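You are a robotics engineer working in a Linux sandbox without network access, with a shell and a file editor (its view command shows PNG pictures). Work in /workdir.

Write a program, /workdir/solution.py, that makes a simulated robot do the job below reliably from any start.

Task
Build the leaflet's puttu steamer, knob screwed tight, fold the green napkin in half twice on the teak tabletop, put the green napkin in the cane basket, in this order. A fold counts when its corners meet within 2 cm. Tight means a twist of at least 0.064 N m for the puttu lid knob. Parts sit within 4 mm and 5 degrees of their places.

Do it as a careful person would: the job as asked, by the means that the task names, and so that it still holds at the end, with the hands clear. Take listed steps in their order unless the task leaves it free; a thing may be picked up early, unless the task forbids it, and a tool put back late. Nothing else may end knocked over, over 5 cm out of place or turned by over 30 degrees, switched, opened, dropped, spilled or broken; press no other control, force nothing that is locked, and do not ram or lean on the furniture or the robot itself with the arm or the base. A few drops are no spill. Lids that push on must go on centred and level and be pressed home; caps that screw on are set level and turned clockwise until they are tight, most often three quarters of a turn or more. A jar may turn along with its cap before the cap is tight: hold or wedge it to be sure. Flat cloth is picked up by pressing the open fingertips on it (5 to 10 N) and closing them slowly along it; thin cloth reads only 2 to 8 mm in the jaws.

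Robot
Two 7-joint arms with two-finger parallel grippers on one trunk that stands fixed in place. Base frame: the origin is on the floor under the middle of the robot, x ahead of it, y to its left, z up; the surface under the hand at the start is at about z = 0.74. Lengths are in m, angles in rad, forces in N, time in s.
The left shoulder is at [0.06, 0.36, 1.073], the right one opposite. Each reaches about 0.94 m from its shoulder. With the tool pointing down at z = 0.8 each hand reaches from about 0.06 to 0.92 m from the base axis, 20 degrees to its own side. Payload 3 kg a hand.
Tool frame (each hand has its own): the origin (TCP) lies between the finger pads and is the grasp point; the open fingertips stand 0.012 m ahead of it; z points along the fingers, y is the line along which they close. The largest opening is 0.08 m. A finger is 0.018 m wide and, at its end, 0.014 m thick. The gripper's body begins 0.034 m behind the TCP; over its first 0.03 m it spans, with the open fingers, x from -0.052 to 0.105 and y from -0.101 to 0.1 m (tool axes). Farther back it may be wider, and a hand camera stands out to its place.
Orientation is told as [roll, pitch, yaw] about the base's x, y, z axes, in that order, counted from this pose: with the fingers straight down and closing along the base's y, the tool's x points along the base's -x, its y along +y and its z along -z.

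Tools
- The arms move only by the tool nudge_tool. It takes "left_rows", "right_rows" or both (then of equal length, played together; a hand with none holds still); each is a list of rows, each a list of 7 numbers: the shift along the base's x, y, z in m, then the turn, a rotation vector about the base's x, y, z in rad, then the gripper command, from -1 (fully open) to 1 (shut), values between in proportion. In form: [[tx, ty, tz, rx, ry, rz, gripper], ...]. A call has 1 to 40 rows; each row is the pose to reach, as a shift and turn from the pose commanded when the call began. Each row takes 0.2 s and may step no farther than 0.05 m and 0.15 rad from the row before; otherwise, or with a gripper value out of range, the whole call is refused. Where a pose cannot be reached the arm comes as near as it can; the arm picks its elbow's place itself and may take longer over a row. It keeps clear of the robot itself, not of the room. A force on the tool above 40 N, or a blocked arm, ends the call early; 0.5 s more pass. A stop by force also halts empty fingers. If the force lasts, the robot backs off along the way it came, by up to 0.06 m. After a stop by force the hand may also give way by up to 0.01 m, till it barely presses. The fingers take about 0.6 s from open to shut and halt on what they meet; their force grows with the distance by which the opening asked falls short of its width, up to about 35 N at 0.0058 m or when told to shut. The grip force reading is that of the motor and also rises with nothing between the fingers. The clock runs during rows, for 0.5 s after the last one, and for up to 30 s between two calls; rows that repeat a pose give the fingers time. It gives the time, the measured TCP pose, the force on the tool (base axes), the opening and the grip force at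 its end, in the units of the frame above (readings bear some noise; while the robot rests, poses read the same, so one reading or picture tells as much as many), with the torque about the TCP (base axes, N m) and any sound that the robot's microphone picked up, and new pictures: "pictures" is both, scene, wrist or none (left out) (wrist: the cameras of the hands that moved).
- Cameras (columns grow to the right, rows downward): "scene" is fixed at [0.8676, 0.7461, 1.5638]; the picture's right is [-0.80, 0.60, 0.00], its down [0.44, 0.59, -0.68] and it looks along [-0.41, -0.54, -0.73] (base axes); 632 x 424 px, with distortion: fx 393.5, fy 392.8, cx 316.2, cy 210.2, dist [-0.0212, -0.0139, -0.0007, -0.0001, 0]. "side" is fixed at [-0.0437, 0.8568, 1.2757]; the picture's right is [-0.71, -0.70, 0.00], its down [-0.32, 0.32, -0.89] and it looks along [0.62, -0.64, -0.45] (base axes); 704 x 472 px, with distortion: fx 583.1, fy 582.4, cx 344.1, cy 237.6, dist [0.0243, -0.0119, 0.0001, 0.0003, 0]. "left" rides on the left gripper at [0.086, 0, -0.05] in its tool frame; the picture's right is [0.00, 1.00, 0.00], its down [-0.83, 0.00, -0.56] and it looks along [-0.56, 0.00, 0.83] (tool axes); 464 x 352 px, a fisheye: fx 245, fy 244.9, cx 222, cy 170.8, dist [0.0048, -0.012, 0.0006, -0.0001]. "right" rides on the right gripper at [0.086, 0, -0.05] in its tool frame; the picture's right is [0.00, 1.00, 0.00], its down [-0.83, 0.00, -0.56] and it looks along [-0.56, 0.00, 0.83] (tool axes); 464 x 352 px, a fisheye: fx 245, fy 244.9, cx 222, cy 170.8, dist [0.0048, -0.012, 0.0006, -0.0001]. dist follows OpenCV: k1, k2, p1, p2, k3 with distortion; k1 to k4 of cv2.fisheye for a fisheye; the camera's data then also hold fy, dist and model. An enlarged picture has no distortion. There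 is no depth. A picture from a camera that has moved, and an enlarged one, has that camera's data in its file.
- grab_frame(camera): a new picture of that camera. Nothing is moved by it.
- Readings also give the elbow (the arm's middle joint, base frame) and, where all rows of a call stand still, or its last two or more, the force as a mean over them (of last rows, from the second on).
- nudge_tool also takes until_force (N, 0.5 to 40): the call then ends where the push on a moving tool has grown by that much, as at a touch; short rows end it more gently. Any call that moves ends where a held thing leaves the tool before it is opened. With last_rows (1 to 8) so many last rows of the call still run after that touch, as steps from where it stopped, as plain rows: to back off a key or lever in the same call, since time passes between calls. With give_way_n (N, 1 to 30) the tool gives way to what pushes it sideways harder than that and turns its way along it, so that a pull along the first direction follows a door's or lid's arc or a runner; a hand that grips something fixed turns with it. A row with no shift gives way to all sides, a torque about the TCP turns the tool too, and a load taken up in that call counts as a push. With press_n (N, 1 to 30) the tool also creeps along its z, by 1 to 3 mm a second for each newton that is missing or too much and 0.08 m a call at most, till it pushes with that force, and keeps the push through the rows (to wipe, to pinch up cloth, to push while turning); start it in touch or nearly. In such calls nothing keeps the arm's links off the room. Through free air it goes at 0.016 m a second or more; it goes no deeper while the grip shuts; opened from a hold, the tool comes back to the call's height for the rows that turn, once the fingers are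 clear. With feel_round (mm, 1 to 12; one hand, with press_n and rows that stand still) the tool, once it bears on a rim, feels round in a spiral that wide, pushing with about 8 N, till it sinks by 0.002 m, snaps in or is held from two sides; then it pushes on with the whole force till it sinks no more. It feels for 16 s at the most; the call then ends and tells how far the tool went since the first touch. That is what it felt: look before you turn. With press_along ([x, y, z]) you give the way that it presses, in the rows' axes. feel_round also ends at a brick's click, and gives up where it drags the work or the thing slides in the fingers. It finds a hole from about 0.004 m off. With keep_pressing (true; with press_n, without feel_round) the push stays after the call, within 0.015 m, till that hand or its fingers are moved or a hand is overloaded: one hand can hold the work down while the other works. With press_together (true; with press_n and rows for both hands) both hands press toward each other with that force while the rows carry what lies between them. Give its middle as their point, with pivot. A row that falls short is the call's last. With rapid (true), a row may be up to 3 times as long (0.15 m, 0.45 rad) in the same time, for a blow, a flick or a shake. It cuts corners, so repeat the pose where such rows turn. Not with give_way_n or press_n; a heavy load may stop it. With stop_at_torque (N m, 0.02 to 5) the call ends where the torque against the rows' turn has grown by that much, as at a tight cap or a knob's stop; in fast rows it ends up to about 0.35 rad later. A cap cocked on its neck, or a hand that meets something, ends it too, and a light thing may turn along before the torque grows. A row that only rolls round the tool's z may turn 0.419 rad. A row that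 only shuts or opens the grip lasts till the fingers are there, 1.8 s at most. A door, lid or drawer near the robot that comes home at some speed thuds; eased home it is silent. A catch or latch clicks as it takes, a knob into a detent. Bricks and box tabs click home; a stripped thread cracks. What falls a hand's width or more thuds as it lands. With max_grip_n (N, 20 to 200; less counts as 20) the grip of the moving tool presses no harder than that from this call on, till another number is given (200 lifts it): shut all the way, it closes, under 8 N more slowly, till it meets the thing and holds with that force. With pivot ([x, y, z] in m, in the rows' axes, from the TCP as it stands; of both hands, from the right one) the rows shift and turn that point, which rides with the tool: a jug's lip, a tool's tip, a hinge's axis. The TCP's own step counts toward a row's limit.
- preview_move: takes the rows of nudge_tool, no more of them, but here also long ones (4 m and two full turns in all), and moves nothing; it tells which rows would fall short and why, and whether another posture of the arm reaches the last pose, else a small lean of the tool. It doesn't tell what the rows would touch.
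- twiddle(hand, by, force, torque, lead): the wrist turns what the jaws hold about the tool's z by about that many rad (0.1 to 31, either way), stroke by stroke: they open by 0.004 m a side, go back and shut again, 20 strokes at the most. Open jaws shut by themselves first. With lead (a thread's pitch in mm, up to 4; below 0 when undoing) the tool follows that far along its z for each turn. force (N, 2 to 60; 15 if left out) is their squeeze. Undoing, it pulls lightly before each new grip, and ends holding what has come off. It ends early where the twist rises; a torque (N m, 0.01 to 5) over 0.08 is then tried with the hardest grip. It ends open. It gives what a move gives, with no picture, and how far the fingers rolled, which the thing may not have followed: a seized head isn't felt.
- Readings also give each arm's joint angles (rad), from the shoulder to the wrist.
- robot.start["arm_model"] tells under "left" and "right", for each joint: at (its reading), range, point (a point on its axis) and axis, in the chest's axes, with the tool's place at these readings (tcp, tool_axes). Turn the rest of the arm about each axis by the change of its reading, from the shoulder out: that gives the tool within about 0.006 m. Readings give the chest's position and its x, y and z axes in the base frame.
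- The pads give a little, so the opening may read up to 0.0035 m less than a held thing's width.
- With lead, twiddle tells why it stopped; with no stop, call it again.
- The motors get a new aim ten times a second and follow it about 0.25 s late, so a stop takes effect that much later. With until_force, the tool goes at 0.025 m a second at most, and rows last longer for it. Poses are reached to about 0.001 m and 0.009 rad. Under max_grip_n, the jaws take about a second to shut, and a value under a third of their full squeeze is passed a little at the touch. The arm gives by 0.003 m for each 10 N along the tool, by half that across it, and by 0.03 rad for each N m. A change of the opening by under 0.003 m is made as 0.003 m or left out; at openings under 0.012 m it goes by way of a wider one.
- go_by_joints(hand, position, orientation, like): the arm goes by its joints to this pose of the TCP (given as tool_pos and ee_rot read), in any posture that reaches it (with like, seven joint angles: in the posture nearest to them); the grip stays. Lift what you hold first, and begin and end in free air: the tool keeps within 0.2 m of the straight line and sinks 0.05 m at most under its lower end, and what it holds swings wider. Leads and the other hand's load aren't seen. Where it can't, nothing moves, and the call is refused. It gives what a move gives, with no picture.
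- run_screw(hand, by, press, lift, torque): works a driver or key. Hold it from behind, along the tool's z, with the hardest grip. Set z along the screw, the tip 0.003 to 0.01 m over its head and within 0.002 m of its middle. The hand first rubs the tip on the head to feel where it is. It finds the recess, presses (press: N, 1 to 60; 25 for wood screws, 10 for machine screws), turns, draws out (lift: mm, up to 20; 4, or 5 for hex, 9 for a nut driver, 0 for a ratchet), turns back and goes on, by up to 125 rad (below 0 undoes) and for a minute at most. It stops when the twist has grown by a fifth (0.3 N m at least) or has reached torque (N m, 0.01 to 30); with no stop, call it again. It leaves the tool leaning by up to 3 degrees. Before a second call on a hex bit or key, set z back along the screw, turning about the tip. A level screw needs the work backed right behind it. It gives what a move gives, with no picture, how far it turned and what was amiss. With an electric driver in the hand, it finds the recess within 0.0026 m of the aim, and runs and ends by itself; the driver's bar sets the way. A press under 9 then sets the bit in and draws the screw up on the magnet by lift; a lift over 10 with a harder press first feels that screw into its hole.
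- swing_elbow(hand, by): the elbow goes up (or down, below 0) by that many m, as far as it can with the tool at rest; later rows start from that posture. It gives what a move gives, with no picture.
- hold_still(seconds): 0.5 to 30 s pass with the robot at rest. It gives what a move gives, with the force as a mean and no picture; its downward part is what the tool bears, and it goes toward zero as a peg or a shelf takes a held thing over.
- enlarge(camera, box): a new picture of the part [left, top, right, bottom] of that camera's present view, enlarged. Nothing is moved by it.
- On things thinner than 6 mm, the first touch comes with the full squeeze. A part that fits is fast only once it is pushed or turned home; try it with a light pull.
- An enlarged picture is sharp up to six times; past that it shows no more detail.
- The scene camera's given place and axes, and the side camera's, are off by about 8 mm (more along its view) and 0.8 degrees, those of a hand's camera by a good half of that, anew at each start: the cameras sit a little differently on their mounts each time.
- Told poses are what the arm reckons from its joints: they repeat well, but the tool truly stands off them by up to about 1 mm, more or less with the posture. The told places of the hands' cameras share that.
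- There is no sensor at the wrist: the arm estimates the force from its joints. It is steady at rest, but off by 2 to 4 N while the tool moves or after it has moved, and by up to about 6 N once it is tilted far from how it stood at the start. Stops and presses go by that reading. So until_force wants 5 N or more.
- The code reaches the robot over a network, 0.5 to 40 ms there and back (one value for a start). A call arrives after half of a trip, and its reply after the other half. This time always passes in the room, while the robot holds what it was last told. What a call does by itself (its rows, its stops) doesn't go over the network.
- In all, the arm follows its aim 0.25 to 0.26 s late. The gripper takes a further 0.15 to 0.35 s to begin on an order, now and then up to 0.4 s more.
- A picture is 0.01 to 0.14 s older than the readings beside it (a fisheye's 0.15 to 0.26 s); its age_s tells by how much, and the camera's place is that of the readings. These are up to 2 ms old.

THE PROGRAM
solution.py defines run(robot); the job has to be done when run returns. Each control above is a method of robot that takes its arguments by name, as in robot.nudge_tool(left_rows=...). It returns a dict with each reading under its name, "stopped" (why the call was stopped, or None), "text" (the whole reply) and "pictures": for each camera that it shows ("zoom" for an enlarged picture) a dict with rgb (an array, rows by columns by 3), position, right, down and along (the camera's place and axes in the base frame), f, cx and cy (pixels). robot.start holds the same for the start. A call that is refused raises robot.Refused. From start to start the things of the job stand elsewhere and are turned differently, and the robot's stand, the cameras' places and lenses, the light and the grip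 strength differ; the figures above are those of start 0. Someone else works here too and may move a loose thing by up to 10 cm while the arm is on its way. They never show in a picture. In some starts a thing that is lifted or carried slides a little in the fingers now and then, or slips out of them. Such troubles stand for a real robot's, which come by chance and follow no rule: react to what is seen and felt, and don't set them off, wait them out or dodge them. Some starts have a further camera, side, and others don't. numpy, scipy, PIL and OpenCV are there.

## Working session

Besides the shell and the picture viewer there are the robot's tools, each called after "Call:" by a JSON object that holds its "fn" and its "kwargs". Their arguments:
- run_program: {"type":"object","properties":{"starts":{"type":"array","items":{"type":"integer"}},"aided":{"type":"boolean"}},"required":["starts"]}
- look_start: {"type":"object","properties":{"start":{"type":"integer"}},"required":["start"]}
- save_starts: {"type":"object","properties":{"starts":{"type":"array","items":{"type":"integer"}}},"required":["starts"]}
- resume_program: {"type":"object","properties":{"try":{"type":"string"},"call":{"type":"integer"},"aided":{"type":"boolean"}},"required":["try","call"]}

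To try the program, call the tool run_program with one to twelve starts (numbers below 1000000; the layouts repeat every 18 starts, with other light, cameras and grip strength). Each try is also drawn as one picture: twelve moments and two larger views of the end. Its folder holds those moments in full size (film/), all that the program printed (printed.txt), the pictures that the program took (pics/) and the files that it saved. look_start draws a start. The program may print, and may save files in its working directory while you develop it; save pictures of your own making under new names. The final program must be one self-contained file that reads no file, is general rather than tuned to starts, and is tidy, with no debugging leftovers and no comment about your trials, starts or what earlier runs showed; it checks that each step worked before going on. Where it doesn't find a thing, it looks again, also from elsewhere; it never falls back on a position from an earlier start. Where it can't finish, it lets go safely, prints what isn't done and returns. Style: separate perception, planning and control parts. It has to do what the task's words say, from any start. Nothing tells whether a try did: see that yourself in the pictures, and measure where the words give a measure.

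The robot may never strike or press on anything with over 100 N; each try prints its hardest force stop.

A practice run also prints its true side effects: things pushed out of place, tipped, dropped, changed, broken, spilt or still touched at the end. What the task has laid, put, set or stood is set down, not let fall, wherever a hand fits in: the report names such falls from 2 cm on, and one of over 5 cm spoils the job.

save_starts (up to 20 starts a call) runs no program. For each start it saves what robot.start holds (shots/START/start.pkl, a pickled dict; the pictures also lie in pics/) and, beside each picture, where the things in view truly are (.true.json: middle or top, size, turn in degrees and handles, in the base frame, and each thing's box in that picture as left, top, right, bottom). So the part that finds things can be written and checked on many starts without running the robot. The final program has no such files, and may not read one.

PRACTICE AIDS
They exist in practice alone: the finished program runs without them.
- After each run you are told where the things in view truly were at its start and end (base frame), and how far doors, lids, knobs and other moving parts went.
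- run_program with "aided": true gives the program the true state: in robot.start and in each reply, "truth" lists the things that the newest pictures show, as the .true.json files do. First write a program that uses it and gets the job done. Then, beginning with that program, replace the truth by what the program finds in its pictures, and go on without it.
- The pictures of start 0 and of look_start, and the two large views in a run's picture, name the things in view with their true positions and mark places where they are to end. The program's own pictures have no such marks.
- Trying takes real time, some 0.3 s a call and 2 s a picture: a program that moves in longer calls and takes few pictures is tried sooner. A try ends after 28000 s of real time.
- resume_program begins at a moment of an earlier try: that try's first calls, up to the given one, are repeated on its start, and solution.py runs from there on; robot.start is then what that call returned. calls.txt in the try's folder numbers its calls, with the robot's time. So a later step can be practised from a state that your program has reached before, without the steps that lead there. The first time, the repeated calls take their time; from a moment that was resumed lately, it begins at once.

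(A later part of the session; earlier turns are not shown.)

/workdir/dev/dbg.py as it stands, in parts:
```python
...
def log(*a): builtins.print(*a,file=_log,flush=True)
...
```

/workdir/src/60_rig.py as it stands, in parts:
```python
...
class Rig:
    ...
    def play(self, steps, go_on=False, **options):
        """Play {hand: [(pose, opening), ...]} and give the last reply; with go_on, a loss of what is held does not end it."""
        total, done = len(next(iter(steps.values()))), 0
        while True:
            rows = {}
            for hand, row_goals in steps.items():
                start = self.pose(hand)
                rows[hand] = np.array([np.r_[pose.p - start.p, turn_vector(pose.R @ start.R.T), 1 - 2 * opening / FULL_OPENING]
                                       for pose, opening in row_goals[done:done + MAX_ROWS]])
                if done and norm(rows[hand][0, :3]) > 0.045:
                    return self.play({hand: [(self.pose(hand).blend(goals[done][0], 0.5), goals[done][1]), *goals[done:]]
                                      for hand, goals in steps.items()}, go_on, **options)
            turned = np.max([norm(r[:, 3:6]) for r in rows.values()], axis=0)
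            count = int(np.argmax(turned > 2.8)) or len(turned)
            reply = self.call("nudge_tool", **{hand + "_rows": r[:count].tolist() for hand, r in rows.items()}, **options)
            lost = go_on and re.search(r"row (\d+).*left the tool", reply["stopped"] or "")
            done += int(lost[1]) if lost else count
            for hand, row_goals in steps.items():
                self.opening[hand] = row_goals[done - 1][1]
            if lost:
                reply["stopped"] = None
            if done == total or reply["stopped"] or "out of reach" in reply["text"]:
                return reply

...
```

```bash
cd /workdir; for s in 180 181 182 183 184 186; do echo == $s; grep -vE "pinch \[|taut|^mount" runs/056_start$s/log.txt | sed 's/ real [0-9]*//; s/nudge_tool//' | cut -c1-150 | awk '{ if ($1=="covered"||$1=="brush") printf "%s ", $0; else printf "\n%s", $0}' ; echo; done
```

```text
== 180

  #23 t=48.3  stopped in row 1 (left hand): the force on the tool changed by as much as was asked; the commanded pose now lies on the row's line, as f
LOOK n01 0.18 f0 0 [233, 164]  #30 t58
 PLAN thru span 0.193 26>-8 [446, -50] run 0.43 rake 0.00  lr
LOOK n02 0.48 f0 0 [383, 263]  #52 t106
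 PLAN hem span 0.247 143>172 [144, 14] run 0.43 rake 0.00  lr
  #64 t=134.0  stopped in row 5 (left hand): the force on the tool changed by as much as was asked; the commanded pose now lies on the row's line, as 
LOOK n03 0.89 f0 1 [354, 352] sheet 0:s15/d19/z0 1:s6/d5/z0 2:s4/d5/z10 3:s6/d6/z0 hems [2, 2, 14, 5] #76 t152
 STROKE rllll
LOOK n04 0.91 f0 1 [354, 354] sheet 0:s9/d9/z0 1:s3/d4/z0 2:s2/d2/z9 3:s6/d5/z0 hems [2, 3, 6, 14] #112 t216
 PLAN fold span 0.313 79>75 [286, 109] run 0.27 rake 0.00  lr
  #124 t=250.3  right hand out of reach, approached as far as the arm can: row 4 (row 4: the arm is stretched; short by 0.006 m and 0.0 rad)
  #126 t=252.8  right hand out of reach, approached as far as the arm can: row 2 (row 2: the arm is stretched; short by 0.021 m and 0.0 rad)
LOOK n05 0.48 f1 1 [354, 191] d [3, 5, 348, 348, 350, 350] z [0, 0, 0, 1] #133 t262
 PLAN turn span 0.143 165>166 [389, 28] run 0.02 rake 0.00 (0.15, 0.0) lr
  #140 t=275.6  stopped in row 3 (left hand): the force on the tool passed its limit at 40 N (the readings are from after the stop); the commanded pos  covered 0.00   covered 0.00   brush 0.059 open 0.040 
LOOK n06 0.24 f2 1 [185, 177] d [8, 17, 20, 31, 44, 45] z [16, 27, 0, 0] #155 t299
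 PLAN stow span 0.141 -24>-7 [255, -317] run 0.21 rake 0.00 (0.15, 0.15) lr  covered 0.34   covered 0.49 
PRINT a layer stayed on the table
LOOK n07 0.25 f2 1 [190, 186] d [7, 27, 31, 38, 44, 45] z [14, 7, 0, 0] #183 t336
 PLAN stow span 0.140 -22>-7 [255, -317] run 0.21 rake 0.00 (0.15, 0.15) lr  covered 0.36   covered 0.24 
PRINT a layer stayed on the table
LOOK n08 0.25 f2 1 [196, 184] d [12, 22, 31, 45, 52, 53] z [7, 4, 0, 0] #208 t366
 PLAN stow span 0.146 -26>-7 [256, -317] run 0.21 rake 0.00 (0.15, 0.15) lr  covered 0.46   covered 0.30 
PRINT a layer stayed on the table
LOOK n09 0.24 f2 1 [190, 182] d [16, 27, 38, 44, 45, 46] z [23, 6, 0, 0] #231 t396
 PLAN stow span 0.150 -30>-18 [249, -316] run 0.21 rake 0.00 (0.0, 0.15) lr  covered 0.00   covered 0.14 
  #247 t=428.9  left hand out of reach, approached as far as the arm can: row 3 (row 3: the arm is stretched; short by 0.004 m and 0.0 rad)
LOOK n10 0.24 f2 1 [195, 180] d [35, 40, 41, 186, 216, 227] z [18, 9, 5, 12] #254 t439
STOWED [35, 40, 41, 186, 216, 227]
end t 441.6
== 181

  #22 t=48.3  stopped in row 1 (left hand): the force on the tool changed by as much as was asked; the commanded pose now lies on the row's line, as f
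LOOK n01 0.18 f0 0 [222, 162]  #28 t56
 PLAN thruP span 0.170 -6>-8 [431, 111] run 0.49 rake 0.00  lr
  #42 t=90.7  stopped in row 16 (left hand): the force on the tool changed by as much as was asked; the commanded pose now lies on the row's line, as 
LOOK n02 0.50 f0 0 [322, 277]  #54 t112
 PLAN hem span 0.222 -134>180 [68, 173] run 0.43 rake 0.00  lr
  #65 t=144.6  stopped in row 4 (left hand): the force on the tool changed by as much as was asked; the commanded pose now lies on the row's line, as 
LOOK n03 0.90 f0 1 [355, 344] sheet 0:s7/d12/z12 1:s4/d2/z0 2:s8/d7/z1 3:s39/d73/z0 hems [15, 6, 2, 13] #76 t162
 STROKE ll
LOOK n04 0.84 f0 1 [344, 343] sheet 0:s10/d16/z11 1:s4/d2/z0 2:s9/d4/z3 3:s40/d73/z0 hems [27, 7, 1, 15] #90 t188
 PLAN hemPF span 0.256 0>0 [387, 173] run 0.41 rake -0.25  lr  brush 0.059 open 0.040 
LOOK n05 0.94 f0 1 [358, 354] sheet 0:s10/d9/z0 1:s3/d2/z0 2:s3/d4/z8 3:s39/d79/z0 hems [6, 2, 1, 3] #111 t235
 STROKE l
LOOK n06 0.94 f0 1 [358, 353] sheet 0:s10/d9/z0 1:s3/d2/z0 2:s3/d4/z8 3:s37/d73/z0 hems [5, 2, 1, 4] #120 t250
 PLAN hemPF span 0.252 6>0 [387, 173] run 0.41 rake -0.25  lr  brush 0.059 open 0.040 
LOOK n07 0.96 f0 1 [358, 354] sheet 0:s5/d6/z7 1:s2/d3/z3 2:s4/d3/z0 3:s9/d6/z0 hems [3, 4, 1, 3] #139 t292
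 STROKE llll
LOOK n08 0.96 f0 1 [358, 355] sheet 0:s5/d5/z6 1:s3/d2/z2 2:s4/d3/z0 3:s6/d4/z0 hems [3, 5, 1, 2] #166 t338
 PLAN fold span 0.320 90>90 [235, 293] run 0.27 rake 0.00  lr
LOOK n09 0.50 f1 1 [366, 181] d [14, 21, 343, 353, 357, 366] z [7, 0, 0, 0] #187 t392
 PLAN turn span 0.139 177>-180 [320, 229] run 0.06 rake 0.25 (0.15, 0.0) lr  covered 0.00   covered 0.78 
PRINT a layer stayed on the table
LOOK n10 0.48 f1 1 [355, 183] d [3, 20, 343, 344, 352, 353] z [7, 0, 5, 7] #207 t417
 PLAN turn span 0.137 175>180 [314, 228] run 0.06 rake 0.25 (0.15, 0.0) lr
  #214 t=426.8  stopped in row 3 (left hand): the force on the tool passed its limit at 40 N (the readings are from after the stop); the commanded pos  covered 0.00   covered 0.70 
PRINT a layer stayed on the table
LOOK n11 0.45 f1 1 [331, 183] d [2, 13, 324, 325, 326, 327] z [7, 0, 0, 1] #227 t441
 PLAN turn span 0.139 177>179 [324, 231] run 0.04 rake 0.25 (0.15, 0.0) lr
  #235 t=451.8  stopped in row 3 (left hand): the force on the tool passed its limit at 40 N (the readings are from after the stop); the commanded pos  covered 0.00   covered 0.70 
PRINT a layer stayed on the table
LOOK n12 0.44 f1 1 [325, 184] d [7, 14, 299, 302, 302, 305] z [7, 0, 0, 0] #250 t468
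 PLAN turn span 0.140 177>177 [322, 230] run 0.04 rake 0.25 (0.15, 0.0) lr
  #259 t=479.7  stopped in row 4 (left hand): the force on the tool passed its limit at 40 N (the readings are from after the stop); the commanded pos  covered 0.00   covered 0.76 
PRINT a layer stayed on the table
LOOK n13 0.42 f1 0 [312, 186] d [6, 14, 287, 290, 291, 295] z [8, 0, 0, 1] #274 t501
PRINT Fold 1 is not neat and has to be made again.
 PLAN thru span 0.255 -105>158 [140, 257] run 0.43 rake 0.00  lr
  #283 t=539.1  stopped in row 10 (left hand): the force on the tool changed by as much as was asked; the commanded pose now lies on the row's line, a
LOOK n14 0.44 f0 0 [358, 216]  #295 t558
 PLAN thru span 0.282 168>165 [133, 217] run 0.43 rake 0.00  lr
  #308 t=584.4  stopped in row 6 (left hand): the force on the tool changed by as much as was asked; the commanded pose now lies on the row's line, as
LOOK n15 0.54 f0 0 [348, 300]  #318 t601
 PLAN hem span 0.218 165>165 [133, 237] run 0.43 rake 0.00  lr
  #332 t=633.9  stopped in row 4 (right hand): the force on the tool changed by as much as was asked; the commanded pose now lies on the row's line, a
LOOK n16 0.73 f0 0 [335, 323]  #344 t652
end t 652.5
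== 182

  #23 t=50.3  stopped in row 1 (left hand): the force on the tool changed by as much as was asked; the commanded pose now lies on the row's line, as f
LOOK n01 0.19 f0 0 [240, 152]  #30 t60
 PLAN one span 0.000 -42>-38 [477, -110] run 0.52 rake 0.00  r
  #46 t=101.3  right hand out of reach, approached as far as the arm can: row 2 (row 2: the arm is stretched; short by 0.006 m and 0.0 rad)
LOOK n02 0.35 f0 0 [437, 160]  #52 t111
 PLAN one span 0.000 121>-38 [477, -110] run 0.52 rake 0.00  r
  #67 t=151.2  right hand out of reach, approached as far as the arm can: row 2 (row 2: the arm is stretched; short by 0.005 m and 0.0 rad)
LOOK n03 0.44 f0 0 [415, 213]  #73 t161
 PLAN one span 0.000 133>-38 [477, -110] run 0.52 rake 0.00  r
  #90 t=202.6  right hand out of reach, approached as far as the arm can: row 2 (row 2: the arm is stretched; short by 0.006 m and 0.0 rad)
LOOK n04 0.60 f0 0 [443, 250]  #96 t212
 PLAN one span 0.000 139>-38 [477, -110] run 0.52 rake 0.00  r
  #112 t=258.2  right hand out of reach, approached as far as the arm can: row 2 (row 2: the arm is stretched; short by 0.005 m and 0.0 rad)
LOOK n05 0.52 f0 0 [452, 208]  #118 t268
 PLAN one span 0.000 137>-38 [477, -110] run 0.52 rake 0.00  r
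  #133 t=308.9  right hand out of reach, approached as far as the arm can: row 2 (row 2: the arm is stretched; short by 0.005 m and 0.0 rad)
LOOK n06 0.63 f0 0 [431, 265]  #139 t318
 PLAN oneP span 0.000 164>7 [443, 65] run 0.49 rake 0.00  l
LOOK n07 0.60 f0 0 [450, 254]  #156 t363
 PLAN one span 0.000 105>-38 [477, -110] run 0.52 rake 0.00  r
  #170 t=407.1  right hand out of reach, approached as far as the arm can: row 3 (row 3: the arm is stretched; short by 0.006 m and 0.0 rad)
LOOK n08 0.42 f0 0 [376, 201]  #176 t417
 PLAN one span 0.000 93>-38 [477, -110] run 0.52 rake 0.00  r
  #192 t=457.1  right hand out of reach, approached as far as the arm can: row 2 (row 2: the arm is stretched; short by 0.005 m and 0.0 rad)
LOOK n09 0.38 f0 0 [466, 156]  #198 t468
 PLAN one span 0.000 136>-38 [477, -110] run 0.52 rake 0.00  r
  #216 t=514.9  right hand out of reach, approached as far as the arm can: row 2 (row 2: the arm is stretched; short by 0.006 m and 0.0 rad)
LOOK n10 0.38 f0 0 [401, 176]  #222 t524
 PLAN oneP span 0.000 170>7 [443, 65] run 0.49 rake 0.00  l
LOOK n11 0.32 f0 0 [404, 159]  #240 t568
 PLAN one span 0.000 -83>-38 [477, -110] run 0.52 rake 0.00  r
  #251 t=599.8  right hand out of reach, approached as far as the arm can: row 2 (row 2: the arm is stretched; short by 0.006 m and 0.0 rad)
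LOOK n12 0.41 f0 0 [346, 199]  #257 t609
 PLAN one span 0.000 134>-38 [477, -110] run 0.52 rake 0.00  r
  #272 t=658.0  right hand out of reach, approached as far as the arm can: row 2 (row 2: the arm is stretched; short by 0.005 m and 0.0 rad)
LOOK n13 0.43 f0 0 [386, 200]  #278 t668
end t 667.5
== 183

  #23 t=50.5  stopped in row 1 (left hand): the force on the tool changed by as much as was asked; the commanded pose now lies on the row's line, as f
LOOK n01 0.21 f0 0 [248, 161]  #29 t58
 PLAN thruP span 0.219 -34>0 [462, 68] run 0.49 rake 0.00  lr
  #42 t=91.0  stopped in row 8 (right hand): the force on the tool changed by as much as was asked; the commanded pose now lies on the row's line, as 
LOOK n02 0.53 f0 0 [314, 292]  #53 t110
 PLAN hem span 0.200 132>180 [172, 48] run 0.43 rake 0.00  lr
  #64 t=145.2  stopped in row 6 (left hand): the force on the tool changed by as much as was asked; the commanded pose now lies on the row's line, as 
LOOK n03 0.85 f0 1 [356, 339] sheet 0:s5/d2/z0 1:s64/d118/z-1 2:s3/d5/z8 3:s64/d82/z0 hems [20, 23, 5, 6] #74 t162
 STROKE rl
LOOK n04 0.91 f0 1 [355, 355] sheet 0:s5/d2/z0 1:s61/d111/z0 2:s5/d6/z2 3:s29/d31/z0 hems [3, 20, 4, 2] #92 t195
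 PLAN hemP span 0.252 -2>0 [462, 48] run 0.49 rake 0.00  lr
LOOK n05 0.93 f0 1 [353, 351] sheet 0:s10/d9/z0 1:s6/d3/z0 2:s5/d3/z1 3:s13/d21/z11 hems [2, 14, 4, 2] #114 t245
 STROKE lrlll
LOOK n06 0.94 f0 1 [355, 354] sheet 0:s11/d10/z0 1:s5/d3/z0 2:s4/d3/z1 3:s8/d7/z5 hems [14, 4, 2, 2] #150 t308
 PLAN fold span 0.316 -92>-83 [275, 8] run 0.27 rake 0.00  lr
LOOK n07 0.46 f1 1 [360, 171] d [7, 7, 348, 351, 353, 355] z [4, 0, 0, 0] #172 t357
 PLAN turn span 0.126 -173>-173 [411, 87] run 0.00 rake 0.25 (0.15, 0.0) lr  covered 0.00   covered 0.25 
PRINT a layer stayed on the table
LOOK n08 0.44 f1 1 [350, 170] d [7, 11, 339, 341, 343, 346] z [4, 8, 0, 0] #194 t386
 PLAN turn span 0.127 7>7 [152, 51] run 0.02 rake 0.00 (0.0, 0.15) lr  covered 0.00   covered 0.00   brush 0.060 open 0.040 
LOOK n09 0.23 f2 1 [183, 170] d [8, 18, 24, 164, 175, 183] z [11, 0, 0, 8] #219 t422
 PLAN stow span 0.000 137>142 [175, -231] run 0.28 rake 0.00  r  covered 0.00 
LOOK n10 0.26 f2 0 [235, 191] d [2, 25, 27, 168, 180, 181] z [21, 6, 5, 9] #243 t469
PRINT Fold 2 is not neat and has to be made again.
PRINT Fold 1 is not neat and has to be made again.
 PLAN thru span 0.172 -170>180 [188, 69] run 0.43 rake 0.00  lr
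  #254 t=501.0  stopped in row 8 (right hand): the force on the tool changed by as much as was asked; the commanded pose now lies on the row's line, a
LOOK n11 0.32 f0 0 [321, 197]  #266 t520
 PLAN hem span 0.192 47>7 [386, 70] run 0.43 rake 0.00  lr
  #277 t=547.9  stopped in row 3 (left hand): the force on the tool changed by as much as was asked; the commanded pose now lies on the row's line, as
LOOK n12 0.56 f0 0 [329, 328]  #286 t564
 PLAN hemP span 0.232 -85>0 [462, 49] run 0.49 rake 0.00  lr
  #298 t=594.5  stopped in row 2 (right hand): the force on the tool changed by as much as was asked; the commanded pose now lies on the row's line, a
LOOK n13 0.90 f0 1 [352, 348] sheet 0:s6/d5/z0 1:s7/d5/z0 2:s11/d10/z2 3:s26/d28/z0 hems [3, 10, 7, 3] #310 t615
end t 614.8
== 184

  #23 t=47.8  stopped in row 1 (left hand): the force on the tool changed by as much as was asked; the commanded pose now lies on the row's line, as f
LOOK n01 0.24 f0 0 [255, 169]  #29 t56
 PLAN thru span 0.206 -159>172 [159, 72] run 0.43 rake 0.00  lr
  #38 t=85.4  stopped in row 18 (left hand): the force on the tool changed by as much as was asked; the commanded pose now lies on the row's line, as 
LOOK n02 0.52 f0 0 [358, 266]  #50 t104
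 PLAN hemP span 0.251 -55>-8 [371, 9] run 0.43 rake 0.00  lr
  #64 t=137.1  stopped in row 3 (right hand): the force on the tool changed by as much as was asked; the commanded pose now lies on the row's line, as
LOOK n03 0.94 f0 1 [362, 361] sheet 0:s7/d10/z6 1:s5/d4/z0 2:s5/d4/z4 3:s16/d19/z2 hems [12, 2, 2, 5] #73 t153
 STROKE llll
LOOK n04 0.91 f0 1 [359, 353] sheet 0:s6/d9/z6 1:s4/d4/z0 2:s5/d5/z3 3:s19/d20/z0 hems [10, 2, 1, 17] #102 t198
 PLAN hemPF span 0.252 -5>-15 [397, 27] run 0.48 rake -0.25  lr
  #110 t=212.6  stopped in row 2 (right hand): the force on the tool passed its limit at 40 N (the readings are from after the stop); the commanded po  brush 0.059 open 0.040 
LOOK n05 0.97 f0 1 [366, 360] sheet 0:s4/d5/z4 1:s3/d8/z13 2:s4/d5/z5 3:s12/d17/z10 hems [2, 2, 2, 3] #122 t238
 STROKE llll
LOOK n06 0.97 f0 1 [361, 361] sheet 0:s3/d5/z4 1:s2/d5/z10 2:s4/d4/z4 3:s7/d8/z5 hems [2, 2, 2, 3] #152 t288
 PLAN fold span 0.321 76>75 [271, 127] run 0.27 rake 0.00  lr
  #157 t=301.5  stopped in row 1 (left hand): the force on the tool passed its limit at 40 N (the readings are from after the stop); the commanded pos
  #159 t=303.5  stopped in row 1 (left hand): the force on the tool passed its limit at 40 N (the readings are from after the stop); the commanded pos
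  #161 t=312.1  stopped in row 5 (left hand): the force on the tool passed its limit at 40 N (the readings are from after the stop); the commanded pos
LOOK n07 0.49 f1 1 [361, 183] d [8, 25, 339, 340, 349, 350] z [0, 0, 13, 8] #175 t335
 PLAN turn span 0.144 167>167 [399, 41] run 0.00 rake 0.00 (0.15, 0.0) lr
  #184 t=349.6  stopped in row 3 (left hand): the force on the tool passed its limit at 40 N (the readings are from after the stop); the commanded pos  covered 0.00   covered 0.59 
PRINT a layer stayed on the table
LOOK n08 0.47 f1 1 [357, 187] d [17, 26, 328, 334, 340, 347] z [3, 0, 12, 9] #199 t366
 PLAN turn span 0.134 -11>-17 [115, 91] run 0.00 rake 0.00 (0.0, 0.15) lr  covered 0.00   covered 0.00   brush 0.059 open 0.040 
LOOK n09 0.25 f2 1 [187, 186] d [7, 11, 16, 19, 21, 21] z [0, 18, 8, 0] #222 t400
 PLAN stow span 0.144 167>-167 [123, -295] run 0.21 rake 0.00 (0.3, 0.2) lr
  #229 t=413.6  left hand out of reach, approached as far as the arm can: row 1 (row 1: the arm would meet the other arm; short by 0.011 m and 0.0 rad
PRINT a hand did not get to its place (out of reach)
LOOK n10 0.26 f2 1 [190, 188] d [7, 11, 16, 19, 21, 21] z [0, 18, 8, 0] #236 t422
 PLAN stow span 0.147 169>-167 [123, -294] run 0.21 rake 0.00 (0.3, 0.2) lr
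  #248 t=442.3  stopped in row 7 (left hand): the force on the tool passed its limit at 40 N (the readings are from after the stop); the commanded pos  covered 0.28   covered 0.66 
PRINT a layer stayed on the table
LOOK n11 0.25 f2 1 [189, 189] d [11, 14, 18, 18, 23, 29] z [0, 27, 16, 7] #261 t461
 PLAN stow span 0.143 171>103 [176, -211] run 0.21 rake 0.00 (0.15, 0.0) lr
  #272 t=477.0  stopped in row 3 (left hand): the force on the tool passed its limit at 40 N (the readings are from after the stop); the commanded pos  covered 0.00   covered 0.86 
PRINT a layer stayed on the table
LOOK n12 0.24 f2 1 [189, 186] d [10, 28, 33, 35, 38, 43] z [0, 37, 21, 7] #285 t492
 PLAN stow span 0.139 168>103 [176, -211] run 0.21 rake 0.00 (0.15, 0.0) lr
  #295 t=507.2  stopped in row 3 (left hand): the force on the tool passed its limit at 40 N (the readings are from after the stop); the commanded pos  covered 0.00   covered 0.70 
PRINT a layer stayed on the table
LOOK n13 0.24 f2 1 [187, 182] d [10, 26, 27, 33, 41, 47] z [0, 32, 12, 9] #308 t521
 PLAN stow span 0.142 165>103 [176, -210] run 0.21 rake 0.00 (0.15, 0.0) lr
  #318 t=536.2  stopped in row 4 (left hand): the force on the tool passed its limit at 40 N (the readings are from after the stop); the commanded pos  covered 0.00   covered 0.52 
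PRINT a layer stayed on the table
LOOK n14 0.24 f2 1 [189, 179] d [13, 18, 29, 30, 31, 41] z [0, 24, 18, 10] #331 t554
 PLAN stow span 0.144 167>103 [176, -211] run 0.21 rake 0.00 (0.15, 0.0) lr
  #342 t=570.0  stopped in row 5 (left hand): the force on the tool passed its limit at 40 N (the readings are from after the stop); the commanded pos  covered 0.00   covered 0.00 
  #351 t=590.1  right hand out of reach, approached as far as the arm can: row 2 (row 2: the arm would meet the robot's body; short by 0.016 m and 0.0
  #352 t=591.2  right hand out of reach, approached as far as the arm can: row 3 (row 3: the arm would meet the other arm; short by 0.016 m and 0.0 ra
LOOK n15 0.25 f2 1 [191, 180] d [11, 12, 23, 26, 27, 31] z [5, 25, 10, 15] #358 t599
STOWED [11, 12, 23, 26, 27, 31]
end t 600.7
== 186

  #23 t=59.8  stopped in row 1 (left hand): the force on the tool changed by as much as was asked; the commanded pose now lies on the row's line, as f
LOOK n01 0.23 f0 0 [251, 171]  #29 t68
 PLAN thru span 0.167 -169>165 [133, 37] run 0.43 rake 0.00  lr
  #40 t=98.5  stopped in row 11 (left hand): the force on the tool changed by as much as was asked; the commanded pose now lies on the row's line, as 
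LOOK n02 0.59 f0 0 [360, 283]  #50 t116
 PLAN hem span 0.178 -6>-15 [442, -9] run 0.43 rake 0.00  lr
  #61 t=148.1  stopped in row 4 (right hand): the force on the tool changed by as much as was asked; the commanded pose now lies on the row's line, as
LOOK n03 0.71 f0 0 [366, 310]  #73 t167
 PLAN hem span 0.187 171>165 [148, 97] run 0.43 rake 0.00  lr
LOOK n04 0.74 f0 0 [370, 296]  #95 t212
 PLAN hem span 0.215 -20>-15 [442, -9] run 0.43 rake 0.00  lr
LOOK n05 0.82 f0 1 [353, 337] sheet 0:s22/d48/z13 1:s10/d13/z0 2:s1/d1/z1 3:s34/d48/z15 hems [20, 1, 3, 43] #117 t258
 STROKE rrlllll--
LOOK n06 0.79 f0 0 [356, 331]  #167 t345
 PLAN hem span 0.251 -177>172 [159, 76] run 0.43 rake 0.00  lr
  #176 t=372.7  stopped in row 4 (left hand): the force on the tool changed by as much as was asked; the commanded pose now lies on the row's line, as
LOOK n07 0.83 f0 1 [358, 340] sheet 0:s42/d54/z9 1:s5/d4/z0 2:s11/d21/z20 3:s34/d49/z17 hems [16, 2, 13, 44] #188 t391
 STROKE rlllllll
LOOK n08 0.86 f0 1 [358, 339] sheet 0:s48/d62/z5 1:s5/d5/z0 2:s1/d8/z19 3:s30/d46/z14 hems [16, 1, 8, 43] #242 t487
 PLAN hemF span 0.255 -13>-15 [457, -9] run 0.43 rake -0.25  lr  brush 0.011 open 0.024 
LOOK n09 0.96 f0 1 [360, 356] sheet 0:s10/d8/z0 1:s4/d8/z9 2:s6/d6/z0 3:s22/d36/z0 hems [12, 3, 3, 3] #261 t529
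 STROKE r-ll
LOOK n10 0.95 f0 1 [360, 357] sheet 0:s9/d7/z0 1:s3/d6/z12 2:s5/d6/z0 3:s28/d51/z0 hems [9, 1, 3, 8] #286 t574
 PLAN hemF span 0.254 -18>-15 [457, -9] run 0.43 rake -0.25  lr  brush 0.011 open 0.024 
LOOK n11 0.96 f0 1 [360, 358] sheet 0:s8/d15/z12 1:s4/d5/z0 2:s4/d5/z5 3:s24/d42/z25 hems [6, 2, 2, 4] #305 t614
 STROKE r-ll
LOOK n12 0.96 f0 1 [360, 357] sheet 0:s7/d13/z11 1:s4/d4/z0 2:s3/d5/z4 3:s4/d13/z19 hems [6, 2, 3, 4] #331 t658
 PLAN fold span 0.320 76>68 [311, 68] run 0.27 rake 0.00  lr
  #349 t=701.0  right hand out of reach, approached as far as the arm can: row 2 (row 2: the arm is stretched; short by 0.028 m and 0.0 rad)
LOOK n13 0.49 f1 1 [361, 187] d [23, 28, 341, 347, 351, 357] z [9, 2, 0, 22] #356 t711
 PLAN turn span 0.148 -20>-21 [194, 64] run 0.04 rake 0.00 (0.0, 0.15) lr  covered 0.00   covered 0.02   brush 0.060 open 0.040 
LOOK n14 0.26 f2 1 [194, 191] d [14, 23, 24, 191, 207, 208] z [7, 29, 0, 14] #379 t748
 PLAN stow span 0.000 -154>-132 [139, -364] run 0.28 rake 0.00  r  covered 0.65 
PRINT a layer stayed on the table
LOOK n15 0.26 f2 1 [194, 187] d [20, 21, 23, 184, 193, 197] z [10, 28, 2, 23] #399 t779
 PLAN stow span 0.000 -155>-131 [139, -364] run 0.28 rake 0.00  r  covered 0.06 
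LOOK n16 0.27 f2 0 [316, 186] d [13, 23, 26, 318, 318, 326] z [16, 28, 12, 33] #421 t825
PRINT Fold 2 is not neat and has to be made again.
PRINT Fold 1 is not neat and has to be made again.
 PLAN thru span 0.241 135>165 [148, 98] run 0.43 rake 0.00  lr
  #433 t=855.1  stopped in row 23 (left hand): the force on the tool changed by as much as was asked; the commanded pose now lies on the row's line, a
LOOK n17 0.61 f0 0 [366, 354]  #445 t873
end t 873.0
```

```bash
cd /workdir; cat > dev/v.sh <<'EOF'
#!/bin/bash
# dev/v.sh RUN starts... : compact log
r=$1; shift
for s in "$@"; do echo "== $s"; grep -vE "pinch \[|taut|^mount|changed by as much|^end" runs/${r}_start$s/log.txt | sed -E 's/ real [0-9]*//; s/nudge_tool//; s/ t=[0-9.]*//; s/ #[0-9]+ t[0-9]+$//; s/ run [0-9.]+//; s/ rake 0.00//; s/span //; s/  lr$//; s/stopped in row [0-9]+ \((.)[a-z]* hand\): the force on the tool passed its limit.*/40N\1/; s/(.)[a-z]* hand out of reach.*: the arm ([a-z ]*).*/OOR\1 \2/; s/, /,/g; s/LOOK //; s/sheet //; s/PLAN //; s/ open 0.040//; s/covered /cv/; s/PRINT /!/' | awk '{ if ($1 ~ /^n[0-9][0-9]$/) printf "\n%s", $0; else {$1=$1; printf " | %s", $0}}' | cut -c1-230; echo; done
EOF
chmod +x dev/v.sh; dev/v.sh 056 187 188 189 191 193 194
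```

```text
== 187

n01 0.20 f0 0 [236,165]  | thru 0.147 138>158 [185,290] | !the napkin slipped out of the fingers
n02 0.42 f0 0 [326,232]  | hem 0.143 -38>-22 [450,122] | #65 OOR is stretched
n03 0.69 f0 0 [348,299]  | hem 0.254 -118>158 [185,290]
n04 0.93 f0 1 [367,351] 0:s5/d5/z4 1:s6/d3/z0 2:s14/d16/z6 3:s24/d33/z2 hems [3,3,16,3] | STROKE l-lll
n05 0.91 f0 1 [358,346] 0:s5/d6/z3 1:s6/d3/z0 2:s14/d28/z2 3:s17/d19/z0 hems [2,2,17,8] | hemF 0.250 159>158 [185,290] rake -0.25 | brush 0.012 open 0.024
n06 0.95 f0 1 [370,354] 0:s5/d6/z7 1:s11/d16/z17 2:s11/d12/z14 3:s9/d10/z7 hems [10,3,3,2] | STROKE l-ll
n07 0.96 f0 1 [370,355] 0:s5/d6/z4 1:s8/d8/z11 2:s11/d12/z14 3:s8/d8/z3 hems [9,7,2,2] | hem 0.257 -110>158 [185,290]
n08 0.92 f0 1 [359,353] 0:s9/d13/z8 1:s5/d3/z4 2:s4/d7/z11 3:s19/d21/z1 hems [1,1,20,3] | STROKE l-llll
n09 0.89 f0 1 [362,354] 0:s6/d6/z6 1:s5/d3/z5 2:s57/d64/z13 3:s17/d17/z0 hems [4,2,17,34] | thru 0.263 178>150 [180,330]
n10 0.78 f0 0 [365,341]  | thru 0.340 160>158 [155,330]
n11 0.66 f0 0 [363,349]  | oneP 0.000 86>7 [473,213] l
n12 0.40 f0 0 [480,159]  | thru 0.210 97>158 [140,290] | #288 OOR would meet the other arm | #289 OOR was blocked | !the hands could not follow their way
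n13 0.23 f0 0 [369,118]  | thru 0.266 100>158 [140,290]
n14 0.33 f0 0 [449,166] 

== 188

n01 0.21 f0 0 [263,159]  | oneP 0.000 -84>7 [473,158] l | #44 OOR is stretched
n02 0.65 f0 0 [352,346]  | hem 0.152 148>135 [237,369]
n03 0.62 f0 0 [371,262]  | oneP 0.000 169>7 [473,158] l | #83 OOR is stretched
n04 0.52 f0 0 [393,238]  | one 0.000 -167>75 [364,454] l
n05 0.54 f0 0 [448,215]  | oneP 0.000 -94>7 [473,158] l | #116 OOR is stretched
n06 0.56 f0 0 [444,249]  | oneP 0.000 153>7 [473,158] l | #136 OOR is stretched
n07 0.49 f0 0 [449,207]  | hem 0.131 145>158 [140,195]
n08 0.58 f0 0 [373,251]  | oneP 0.000 -6>7 [473,158] l | #176 OOR is stretched
n09 0.54 f0 0 [455,224]  | one 0.000 -161>75 [364,454] l
n10 0.59 f0 0 [436,255]  | hem 0.148 -170>135 [222,349]
n11 0.54 f0 0 [353,235]  | hem 0.127 -125>165 [163,174]
n12 0.66 f0 0 [357,281]  | one 0.000 -168>75 [364,454] l
n13 0.38 f0 0 [438,183] 

== 189

n01 0.21 f0 0 [236,173]  | thruP 0.208 20>7 [386,97]
n02 0.49 f0 0 [396,260]  | hem 0.210 149>180 [52,55]
n03 0.89 f0 1 [357,350] 0:s9/d9/z2 1:s67/d105/z0 2:s3/d2/z0 3:s50/d83/z0 hems [1,19,16,13] | STROKE llll
n04 0.86 f0 1 [356,342] 0:s10/d9/z3 1:s65/d103/z0 2:s4/d3/z0 3:s53/d88/z0 hems [2,16,15,19] | hemP 0.214 -0>0 [387,115]
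n05 0.92 f0 1 [356,352] 0:s6/d5/z0 1:s14/d21/z11 2:s11/d10/z0 3:s50/d84/z0 hems [11,10,2,5] | STROKE rl
n06 0.94 f0 1 [361,355] 0:s6/d5/z0 1:s7/d10/z13 2:s11/d11/z0 3:s38/d68/z0 hems [2,11,2,4] | hemPF 0.254 3>0 [402,95] rake -0.25 | brush 0.060
n07 0.95 f0 1 [358,355] 0:s4/d7/z7 1:s13/d13/z0 2:s2/d5/z12 3:s17/d33/z33 hems [2,5,1,4] | STROKE r-ll
n08 0.95 f0 1 [358,356] 0:s4/d8/z6 1:s13/d12/z0 2:s2/d4/z12 3:s4/d6/z6 hems [2,5,2,3] | fold 0.316 176>90 [220,175]
n09 0.48 f1 1 [361,185] d [7,15,337,342,352,357] z [1,0,0,0] | turn 0.129 179>-179 [363,121] rake 0.25 (0.15,0.0) lr | #211 40Nl | cv0.00 | cv0.79 | !a layer stayed on the table
n10 0.46 f1 1 [355,183] d [12,15,321,331,336,346] z [0,0,0,0] | turn 0.127 2>-1 [78,113] (0.0,0.15) lr | cv0.00 | cv0.00 | brush 0.061
n11 0.24 f2 1 [185,185] d [9,12,15,16,22,24] z [0,18,6,0] | stow 0.000 -128>-133 [133,-304] r | cv0.65 | !a layer stayed on the table
n12 0.24 f2 1 [184,182] d [7,8,17,18,19,22] z [0,13,14,0] | stow 0.000 -126>-133 [133,-304] r | cv0.56 | !a layer stayed on the table
n13 0.24 f2 1 [185,180] d [3,8,17,18,20,21] z [0,17,14,0] | stow 0.000 -125>-133 [133,-304] r | cv0.46 | !a layer stayed on the table
n14 0.24 f2 1 [184,179] d [6,8,25,25,26,28] z [0,21,21,0] | stow 0.000 -128>-133 [133,-304] r | cv0.04
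n15 0.23 f2 1 [183,178] d [12,19,20,25,28,34] z [5,19,20,4] | STOWED [12,19,20,25,28,34]

== 191

n01 0.23 f0 0 [250,171]  | oneP 0.000 80>-8 [458,97] l | #44 OOR is stretched
n02 0.27 f0 0 [298,170]  | oneP 0.000 149>-8 [458,97] l | #63 OOR is stretched
n03 0.28 f0 0 [362,123]  | one 0.000 -171>142 [173,253] r
n04 0.32 f0 0 [370,158]  | oneP 0.000 -66>-8 [458,97] l | !a pinch came up empty
n05 0.33 f0 0 [375,159]  | oneP 0.000 -31>-8 [458,97] l | #112 OOR is stretched
n06 0.32 f0 0 [363,156]  | oneP 0.000 -146>-8 [458,97] l | #128 OOR is stretched
n07 0.33 f0 0 [408,161]  | oneP 0.000 161>-8 [458,97] l | #147 OOR is stretched
n08 0.59 f0 0 [402,275]  | one 0.000 176>142 [173,253] r
n09 0.40 f0 0 [437,175]  | oneP 0.000 36>-8 [458,97] l | #184 OOR is stretched
n10 0.32 f0 0 [319,204]  | oneP 0.000 146>-8 [458,97] l | #199 OOR is stretched
n11 0.35 f0 0 [366,170]  | oneP 0.000 164>-8 [458,97] l | #214 OOR is stretched
n12 0.42 f0 0 [363,176]  | oneP 0.000 151>-8 [458,97] l | #230 OOR is stretched
n13 0.32 f0 0 [348,154] 

== 193

n01 0.19 f0 0 [239,162]  | thru 0.183 7>-15 [442,16]
n02 0.36 f0 0 [358,219]  | hem 0.181 125>165 [148,142] | #65 stopped in row 4 (left hand): the held thing left the tool; the commanded pose is now the measured one | !the napkin slipped out of the fingers
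n03 0.35 f0 0 [386,193]  | thru 0.267 -115>165 [148,162]
n04 0.49 f0 0 [414,248]  | hem 0.227 32>-22 [420,55]
n05 0.88 f0 1 [352,350] 0:s6/d3/z0 1:s19/d27/z0 2:s71/d136/z15 3:s25/d43/z1 hems [19,31,3,3] | STROKE ll-l
n06 0.86 f0 1 [349,348] 0:s6/d4/z0 1:s19/d27/z0 2:s53/d138/z14 3:s26/d47/z9 hems [15,27,3,3] | hemF 0.252 72>-15 [457,36] rake -0.25 | #154 stopped in row 4 (left hand): the held thing left the tool; the commanded pose is now the 
n07 0.39 f0 0 [344,231]  | thru 0.258 -111>165 [133,122]
n08 0.70 f0 0 [351,337]  | hem 0.188 177>165 [163,142] | #200 stopped in row 3 (left hand): the held thing left the tool; the commanded pose is now the measured one | !the napkin slipped out of the fingers
n09 0.46 f0 0 [399,209]  | thru 0.349 -99>165 [148,142]
n10 0.54 f0 0 [359,310]  | hem 0.224 -52>-22 [420,75]
n11 0.93 f0 1 [365,350] 0:s4/d7/z10 1:s27/d52/z14 2:s2/d7/z13 3:s28/d53/z5 hems [6,3,1,3] | STROKE ll
n12 0.95 f0 1 [365,354] 0:s5/d7/z10 1:s18/d39/z11 2:s2/d7/z13 3:s15/d24/z23 hems [3,2,1,3] | fold 0.318 -112>-105 [229,2]
n13 0.48 f1 1 [359,180] d [30,37,303,325,329,349] z [0,12,18,0] | turn 0.137 167>166 [382,22] (0.15,0.0) lr | #302 40Nl | cv0.64 | cv0.00 | !a layer stayed on the table
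n14 0.47 f1 1 [354,183] d [35,50,278,301,325,348] z [0,14,18,0] | !the hands have no room for the second fold
n15 0.47 f0 0 [354,183] 

== 194

n01 0.18 f0 0 [220,160]  | thruP 0.178 -46>7 [386,156] | #46 OOR is stretched
n02 0.44 f0 0 [317,300]  | hem 0.259 136>180 [83,154]
n03 0.89 f0 1 [357,353] 0:s5/d2/z0 1:s22/d22/z0 2:s9/d8/z0 3:s4/d2/z3 hems [2,2,5,18] | STROKE lllllll
n04 0.94 f0 1 [361,353] 0:s6/d2/z0 1:s12/d9/z0 2:s5/d3/z0 3:s4/d3/z3 hems [2,3,3,5] | fold 0.316 -84>-90 [265,155]
n05 0.46 f1 1 [356,179] d [3,9,350,350,355,355] z [1,5,0,0] | turn 0.128 -179>179 [327,213] rake 0.25 (0.15,0.0) lr | #144 40Nl | cv0.78 | cv0.00 | !a layer stayed on the table
n06 0.46 f1 1 [355,179] d [3,12,348,348,348,348] z [1,12,0,0] | turn 0.125 -179>180 [326,214] rake 0.25 (0.15,0.0) lr | #166 40Nl | cv0.00 | cv0.00 | brush 0.059
n07 0.25 f2 1 [185,184] d [3,16,17,19,27,27] z [0,3,16,0] | stow 0.000 45>136 [187,-94] l | cv0.00
n08 0.23 f2 0 [193,180] d [5,6,7,8,9,11] z [14,16,18,10] | !Fold 2 is not neat and has to be made again. | !Fold 1 is not neat and has to be made again. | thru 0.154 -178>165 [133,279]
n09 0.28 f0 0 [221,218]  | thru 0.181 137>165 [133,279]
n10 0.32 f0 0 [314,177]  | thru 0.213 -146>165 [118,279]
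n11 0.88 f0 1 [364,349] 0:s3/d3/z5 1:s8/d4/z2 2:s9/d8/z7 3:s21/d24/z0 hems [13,4,20,3] | STROKE llllll
n12 0.89 f0 1 [363,347] 0:s4/d3/z2 1:s8/d6/z2 2:s21/d24/z3 3:s25/d38/z0 hems [14,1,20,3] | hemPF 0.254 69>0 [432,175] rake -0.25 | #323 OOR is stretched | brush 0.034
n13 0.94 f0 1 [358,354] 0:s5/d4/z4 1:s10/d8/z0 2:s8/d7/z0 3:s18/d35/z15 hems [6,5,2,2]
```

```bash
cd /workdir; ls runs/056_start181/ runs/056_start181/pics | tr '\n' ' ' | cut -c1-1800; echo; grep -E "^#(19[3-9]|20[0-2]|21[0-9]) " runs/056_start181/trace.txt | cut -c1-420
```

```text
runs/056_start181/: calls.txt film film.png log.txt n01.png n01.vw n02.png n02.vw n03.png n03.vw n04.png n04.vw n05.png n05.vw n06.png n06.vw n07.png n07.vw n08.png n08.vw n09.png n09.vw n09_s.png n10.png n10.vw n10_s.png n11.png n11.vw n11_s.png n12.png n12.vw n12_s.png n13.png n13.vw n13_s.png n14.png n14.vw n15.png n15.vw n16.png n16.vw pics printed.txt solution.py trace.txt  runs/056_start181/pics: 000_left.json 000_left.png 000_right.json 000_right.png 000_scene.json 000_scene.png 000_side.json 000_side.png 005_left.json 005_left.png 008_left.json 008_left.png 009_zoom.json 009_zoom.png 013_zoom.json 013_zoom.png 017_zoom.json 017_zoom.png 035_zoom.json 035_zoom.png 068_zoom.json 068_zoom.png 095_zoom.json 095_zoom.png 112_zoom.json 112_zoom.png 137_zoom.json 137_zoom.png 147_zoom.json 147_zoom.png 168_zoom.json 168_zoom.png 198_zoom.json 198_zoom.png 221_zoom.json 221_zoom.png 222_zoom.json 222_zoom.png 232_left.json 232_left.png 233_right.json 233_right.png 242_zoom.json 242_zoom.png 243_zoom.json 243_zoom.png 253_left.json 253_left.png 254_right.json 254_right.png 263_zoom.json 263_zoom.png 264_zoom.json 264_zoom.png 277_left.json 277_left.png 278_right.json 278_right.png 287_zoom.json 287_zoom.png 288_zoom.json 288_zoom.png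 303_left.json 303_left.png 304_right.json 304_right.png 312_zoom.json 312_zoom.png 313_zoom.json 313_zoom.png 336_zoom.json 336_zoom.png 360_zoom.json 360_zoom.png 388_zoom.json 388_zoom.png 

#193 t=400.7 nudge_tool play bear_down<pinch<pinch<carry_out<carry_out {'left_rows': 1, 'right_rows': 1} l p [0.4118, 0.3103, 0.7535] r [0.035, 0.002, -1.626] w 0.0451 gf 0.0 F [0.2, 1.5, 6.1] T [-0.16, 0.19, -0.01] r p [0.4032, 0.1719, 0.7546] r [-0.035, -0.152, 1.525] w 0.0451 gf 0.2 F [-0.9, -0.6, 4.4] T [0.03, 0.17, 0.02] 
#194 t=401.5 nudge_tool play bear_down<pinch<pinch<carry_out<carry_out {'left_rows': 1, 'right_rows': 1} l p [0.4118, 0.3103, 0.7535] r [0.035, 0.002, -1.626] w 0.0451 gf 0.1 F [0.2, 1.4, 6.2] T [-0.16, 0.19, -0.03] r p [0.4032, 0.1719, 0.7545] r [-0.034, -0.152, 1.527] w 0.0451 gf 0.5 F [-1.2, -1.4, 6.5] T [0.0, 0.25, 0.05] 
#195 t=404.3 nudge_tool play work_jaws<pinch<pinch<carry_out<carry_out {'left_rows': 9, 'right_rows': 9} l p [0.4333, 0.3083, 0.754] r [0.051, -0.003, -1.628] w 0.0024 gf 30.9 F [0.3, -1.7, 0.7] T [-0.1, 0.02, -0.13] r p [0.4266, 0.1709, 0.7545] r [-0.056, -0.15, 1.528] w 0.0021 gf 31.0 F [-3.7, 2.9, 9.5] T [-0.08, -0.12, -0.1] 
#196 t=405.8 nudge_tool play follow<peel<carry_out<carry_out<fold_again {'left_rows': 5, 'right_rows': 5} l p [0.4561, 0.3071, 0.7961] r [0.044, 0.003, -1.628] w 0.0024 gf 31.0 F [-0.3, -0.8, -0.3] T [-0.07, -0.13, 0.06] r p [0.4471, 0.1691, 0.7975] r [-0.042, -0.15, 1.526] w 0.0021 gf 31.4 F [-1.3, 1.5, 2.8] T [-0.05, -0.13, -0.09] 
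#197 t=405.8 grab_frame glance peel<carry_out<carry_out<fold_again<advance {'camera': 'left'} l p [0.4561, 0.3071, 0.7961] r [0.044, 0.003, -1.628] w 0.0024 gf 31.0 F [-0.3, -0.8, -0.3] T [-0.07, -0.13, 0.06] 
#198 t=405.8 grab_frame glance peel<carry_out<carry_out<fold_again<advance {'camera': 'right'} l p [0.4561, 0.3071, 0.7961] r [0.044, 0.003, -1.628] w 0.0024 gf 31.0 F [-0.3, -0.8, -0.3] T [-0.07, -0.13, 0.06] 
#199 t=406.9 nudge_tool play follow<peel<carry_out<carry_out<fold_again {'left_rows': 3, 'right_rows': 3} l p [0.4328, 0.3088, 0.7582] r [0.04, -0.005, -1.628] w 0.0024 gf 30.9 F [-1.6, -1.3, -1.5] T [-0.29, -0.17, 0.06] r p [0.4254, 0.1701, 0.7599] r [-0.037, -0.147, 1.517] w 0.0021 gf 31.3 F [-1.7, 2.5, 3.6] T [0.14, -0.08, 0.02] 
#200 t=408.7 nudge_tool play work_jaws<smooth_out<peel<carry_out<carry_out {'left_rows': 6, 'right_rows': 6} l p [0.4114, 0.3101, 0.7581] r [0.04, -0.007, -1.623] w 0.0444 gf 0.0 F [-2.0, 2.5, -0.8] T [-0.42, -0.23, 0.06] r p [0.4033, 0.1708, 0.7586] r [-0.035, -0.146, 1.515] w 0.0441 gf 0.0 F [-1.4, 1.0, -1.1] T [0.04, 0.0, 0.01] 
#201 t=409.9 nudge_tool play follow<lift_off<carry_out<carry_out<fold_again {'left_rows': 3, 'right_rows': 3} l p [0.4113, 0.3099, 0.8085] r [0.042, -0.007, -1.623] w 0.0444 gf 0.1 F [-1.0, 0.4, -1.1] T [-0.1, -0.13, -0.12] r p [0.4031, 0.1708, 0.8093] r [-0.037, -0.147, 1.515] w 0.0441 gf 0.0 F [-2.2, -0.4, 0.7] T [0.22, -0.25, -0.06] 
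#202 t=411.0 nudge_tool play follow<lift_off<carry_out<carry_out<fold_again {'left_rows': 3, 'right_rows': 3} l p [0.4138, 0.3499, 0.8875] r [0.036, -0.004, -1.625] w 0.0801 gf 0.1 F [-1.9, 0.5, -1.8] T [-0.27, -0.2, -0.01] r p [0.4021, 0.1311, 0.8886] r [-0.037, -0.147, 1.515] w 0.0801 gf 0.0 F [-2.8, -1.2, -1.1] T [0.26, -0.27, -0.16] 
#210 t=423.0 nudge_tool play follow<glide<approach<carry_out<carry_out {'left_rows': 4, 'right_rows': 4} l p [0.4218, 0.3073, 0.8141] r [0.04, -0.002, -1.662] w 0.0451 gf 0.0 F [-0.4, 1.9, -0.7] T [-0.29, -0.08, -0.02] r p [0.4091, 0.1699, 0.8149] r [-0.04, -0.144, 1.477] w 0.0451 gf 0.1 F [-0.2, -0.1, 1.6] T [0.13, -0.03, -0.09] 
#211 t=424.1 nudge_tool play follow<glide<pinch<pinch<carry_out {'left_rows': 3, 'right_rows': 3} l p [0.4225, 0.3076, 0.7574] r [0.042, -0.003, -1.662] w 0.0451 gf 0.2 F [-1.4, 0.3, -1.2] T [-0.13, -0.23, 0.09] r p [0.4093, 0.1711, 0.7582] r [-0.038, -0.155, 1.487] w 0.0451 gf 0.1 F [-0.3, 1.4, 2.2] T [0.04, -0.09, -0.01] 
#212 t=425.0 nudge_tool play bear_down<pinch<pinch<carry_out<carry_out {'left_rows': 1, 'right_rows': 1} l p [0.4232, 0.3076, 0.7536] r [0.039, -0.002, -1.662] w 0.0451 gf 0.1 F [-0.2, -0.3, 4.5] T [-0.03, 0.12, 0.07] r p [0.4092, 0.1712, 0.7547] r [-0.036, -0.155, 1.487] w 0.0451 gf 0.0 F [-0.2, -0.3, 5.9] T [0.14, 0.11, -0.02] 
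#213 t=425.7 nudge_tool play bear_down<pinch<pinch<carry_out<carry_out {'left_rows': 1, 'right_rows': 1} l p [0.4233, 0.3076, 0.7535] r [0.037, -0.002, -1.661] w 0.0451 gf 0.9 F [-1.2, 0.2, 5.9] T [-0.02, 0.19, 0.04] r p [0.4092, 0.1712, 0.7546] r [-0.035, -0.155, 1.485] w 0.0451 gf 0.0 F [-0.2, -1.1, 8.0] T [0.1, 0.19, 0.01] 
#214 t=426.8 nudge_tool play work_jaws<pinch<pinch<carry_out<carry_out {'left_rows': 9, 'right_rows': 9} l p [0.4266, 0.3071, 0.7537] r [0.042, -0.002, -1.665] w 0.0318 gf 3.9 F [-1.0, 0.1, -2.0] T [-0.04, -0.16, -0.03] r p [0.4129, 0.1712, 0.7546] r [-0.04, -0.154, 1.487] w 0.029 gf 0.3 F [0.8, 0.5, 2.4] T [0.02, 0.06, -0.08] stopped in row 3 (left hand): the force on the tool passed its limit at 40 N (the readings 
#215 t=429.3 nudge_tool play jaws<pinch<pinch<carry_out<carry_out {'left_rows': 2, 'right_rows': 2} l p [0.4268, 0.307, 0.7544] r [0.044, -0.001, -1.665] w 0.0032 gf 31.2 F [-1.0, 0.7, 1.2] T [-0.17, -0.15, -0.06] r p [0.4125, 0.1716, 0.755] r [-0.038, -0.157, 1.489] w 0.0024 gf 29.7 F [-1.6, 0.1, 4.1] T [0.12, -0.1, -0.12] 
#216 t=430.8 nudge_tool play follow<peel<carry_out<carry_out<fold_again {'left_rows': 5, 'right_rows': 5} l p [0.4662, 0.3035, 0.7982] r [0.044, -0.001, -1.665] w 0.0032 gf 30.9 F [-0.7, -0.1, -1.5] T [-0.04, -0.01, 0.01] r p [0.4545, 0.1663, 0.7996] r [-0.04, -0.145, 1.483] w 0.0024 gf 29.2 F [-1.2, 1.4, 0.8] T [0.0, -0.16, 0.07] 
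#217 t=430.8 grab_frame glance peel<carry_out<carry_out<fold_again<advance {'camera': 'left'} l p [0.4662, 0.3035, 0.7982] r [0.044, -0.001, -1.665] w 0.0032 gf 30.9 F [-0.7, -0.1, -1.5] T [-0.04, -0.01, 0.01] 
#218 t=430.8 grab_frame glance peel<carry_out<carry_out<fold_again<advance {'camera': 'right'} l p [0.4662, 0.3035, 0.7982] r [0.044, -0.001, -1.665] w 0.0032 gf 30.9 F [-0.7, -0.1, -1.5] T [-0.04, -0.01, 0.01] 
#219 t=431.9 nudge_tool play follow<peel<carry_out<carry_out<fold_again {'left_rows': 3, 'right_rows': 3} l p [0.445, 0.3054, 0.7583] r [0.037, 0.005, -1.663] w 0.0032 gf 31.1 F [-0.6, -0.3, -1.2] T [-0.23, -0.09, 0.04] r p [0.4314, 0.1696, 0.7585] r [-0.039, -0.155, 1.482] w 0.0024 gf 29.5 F [-0.6, -1.0, -0.7] T [0.25, 0.01, -0.07] 
```

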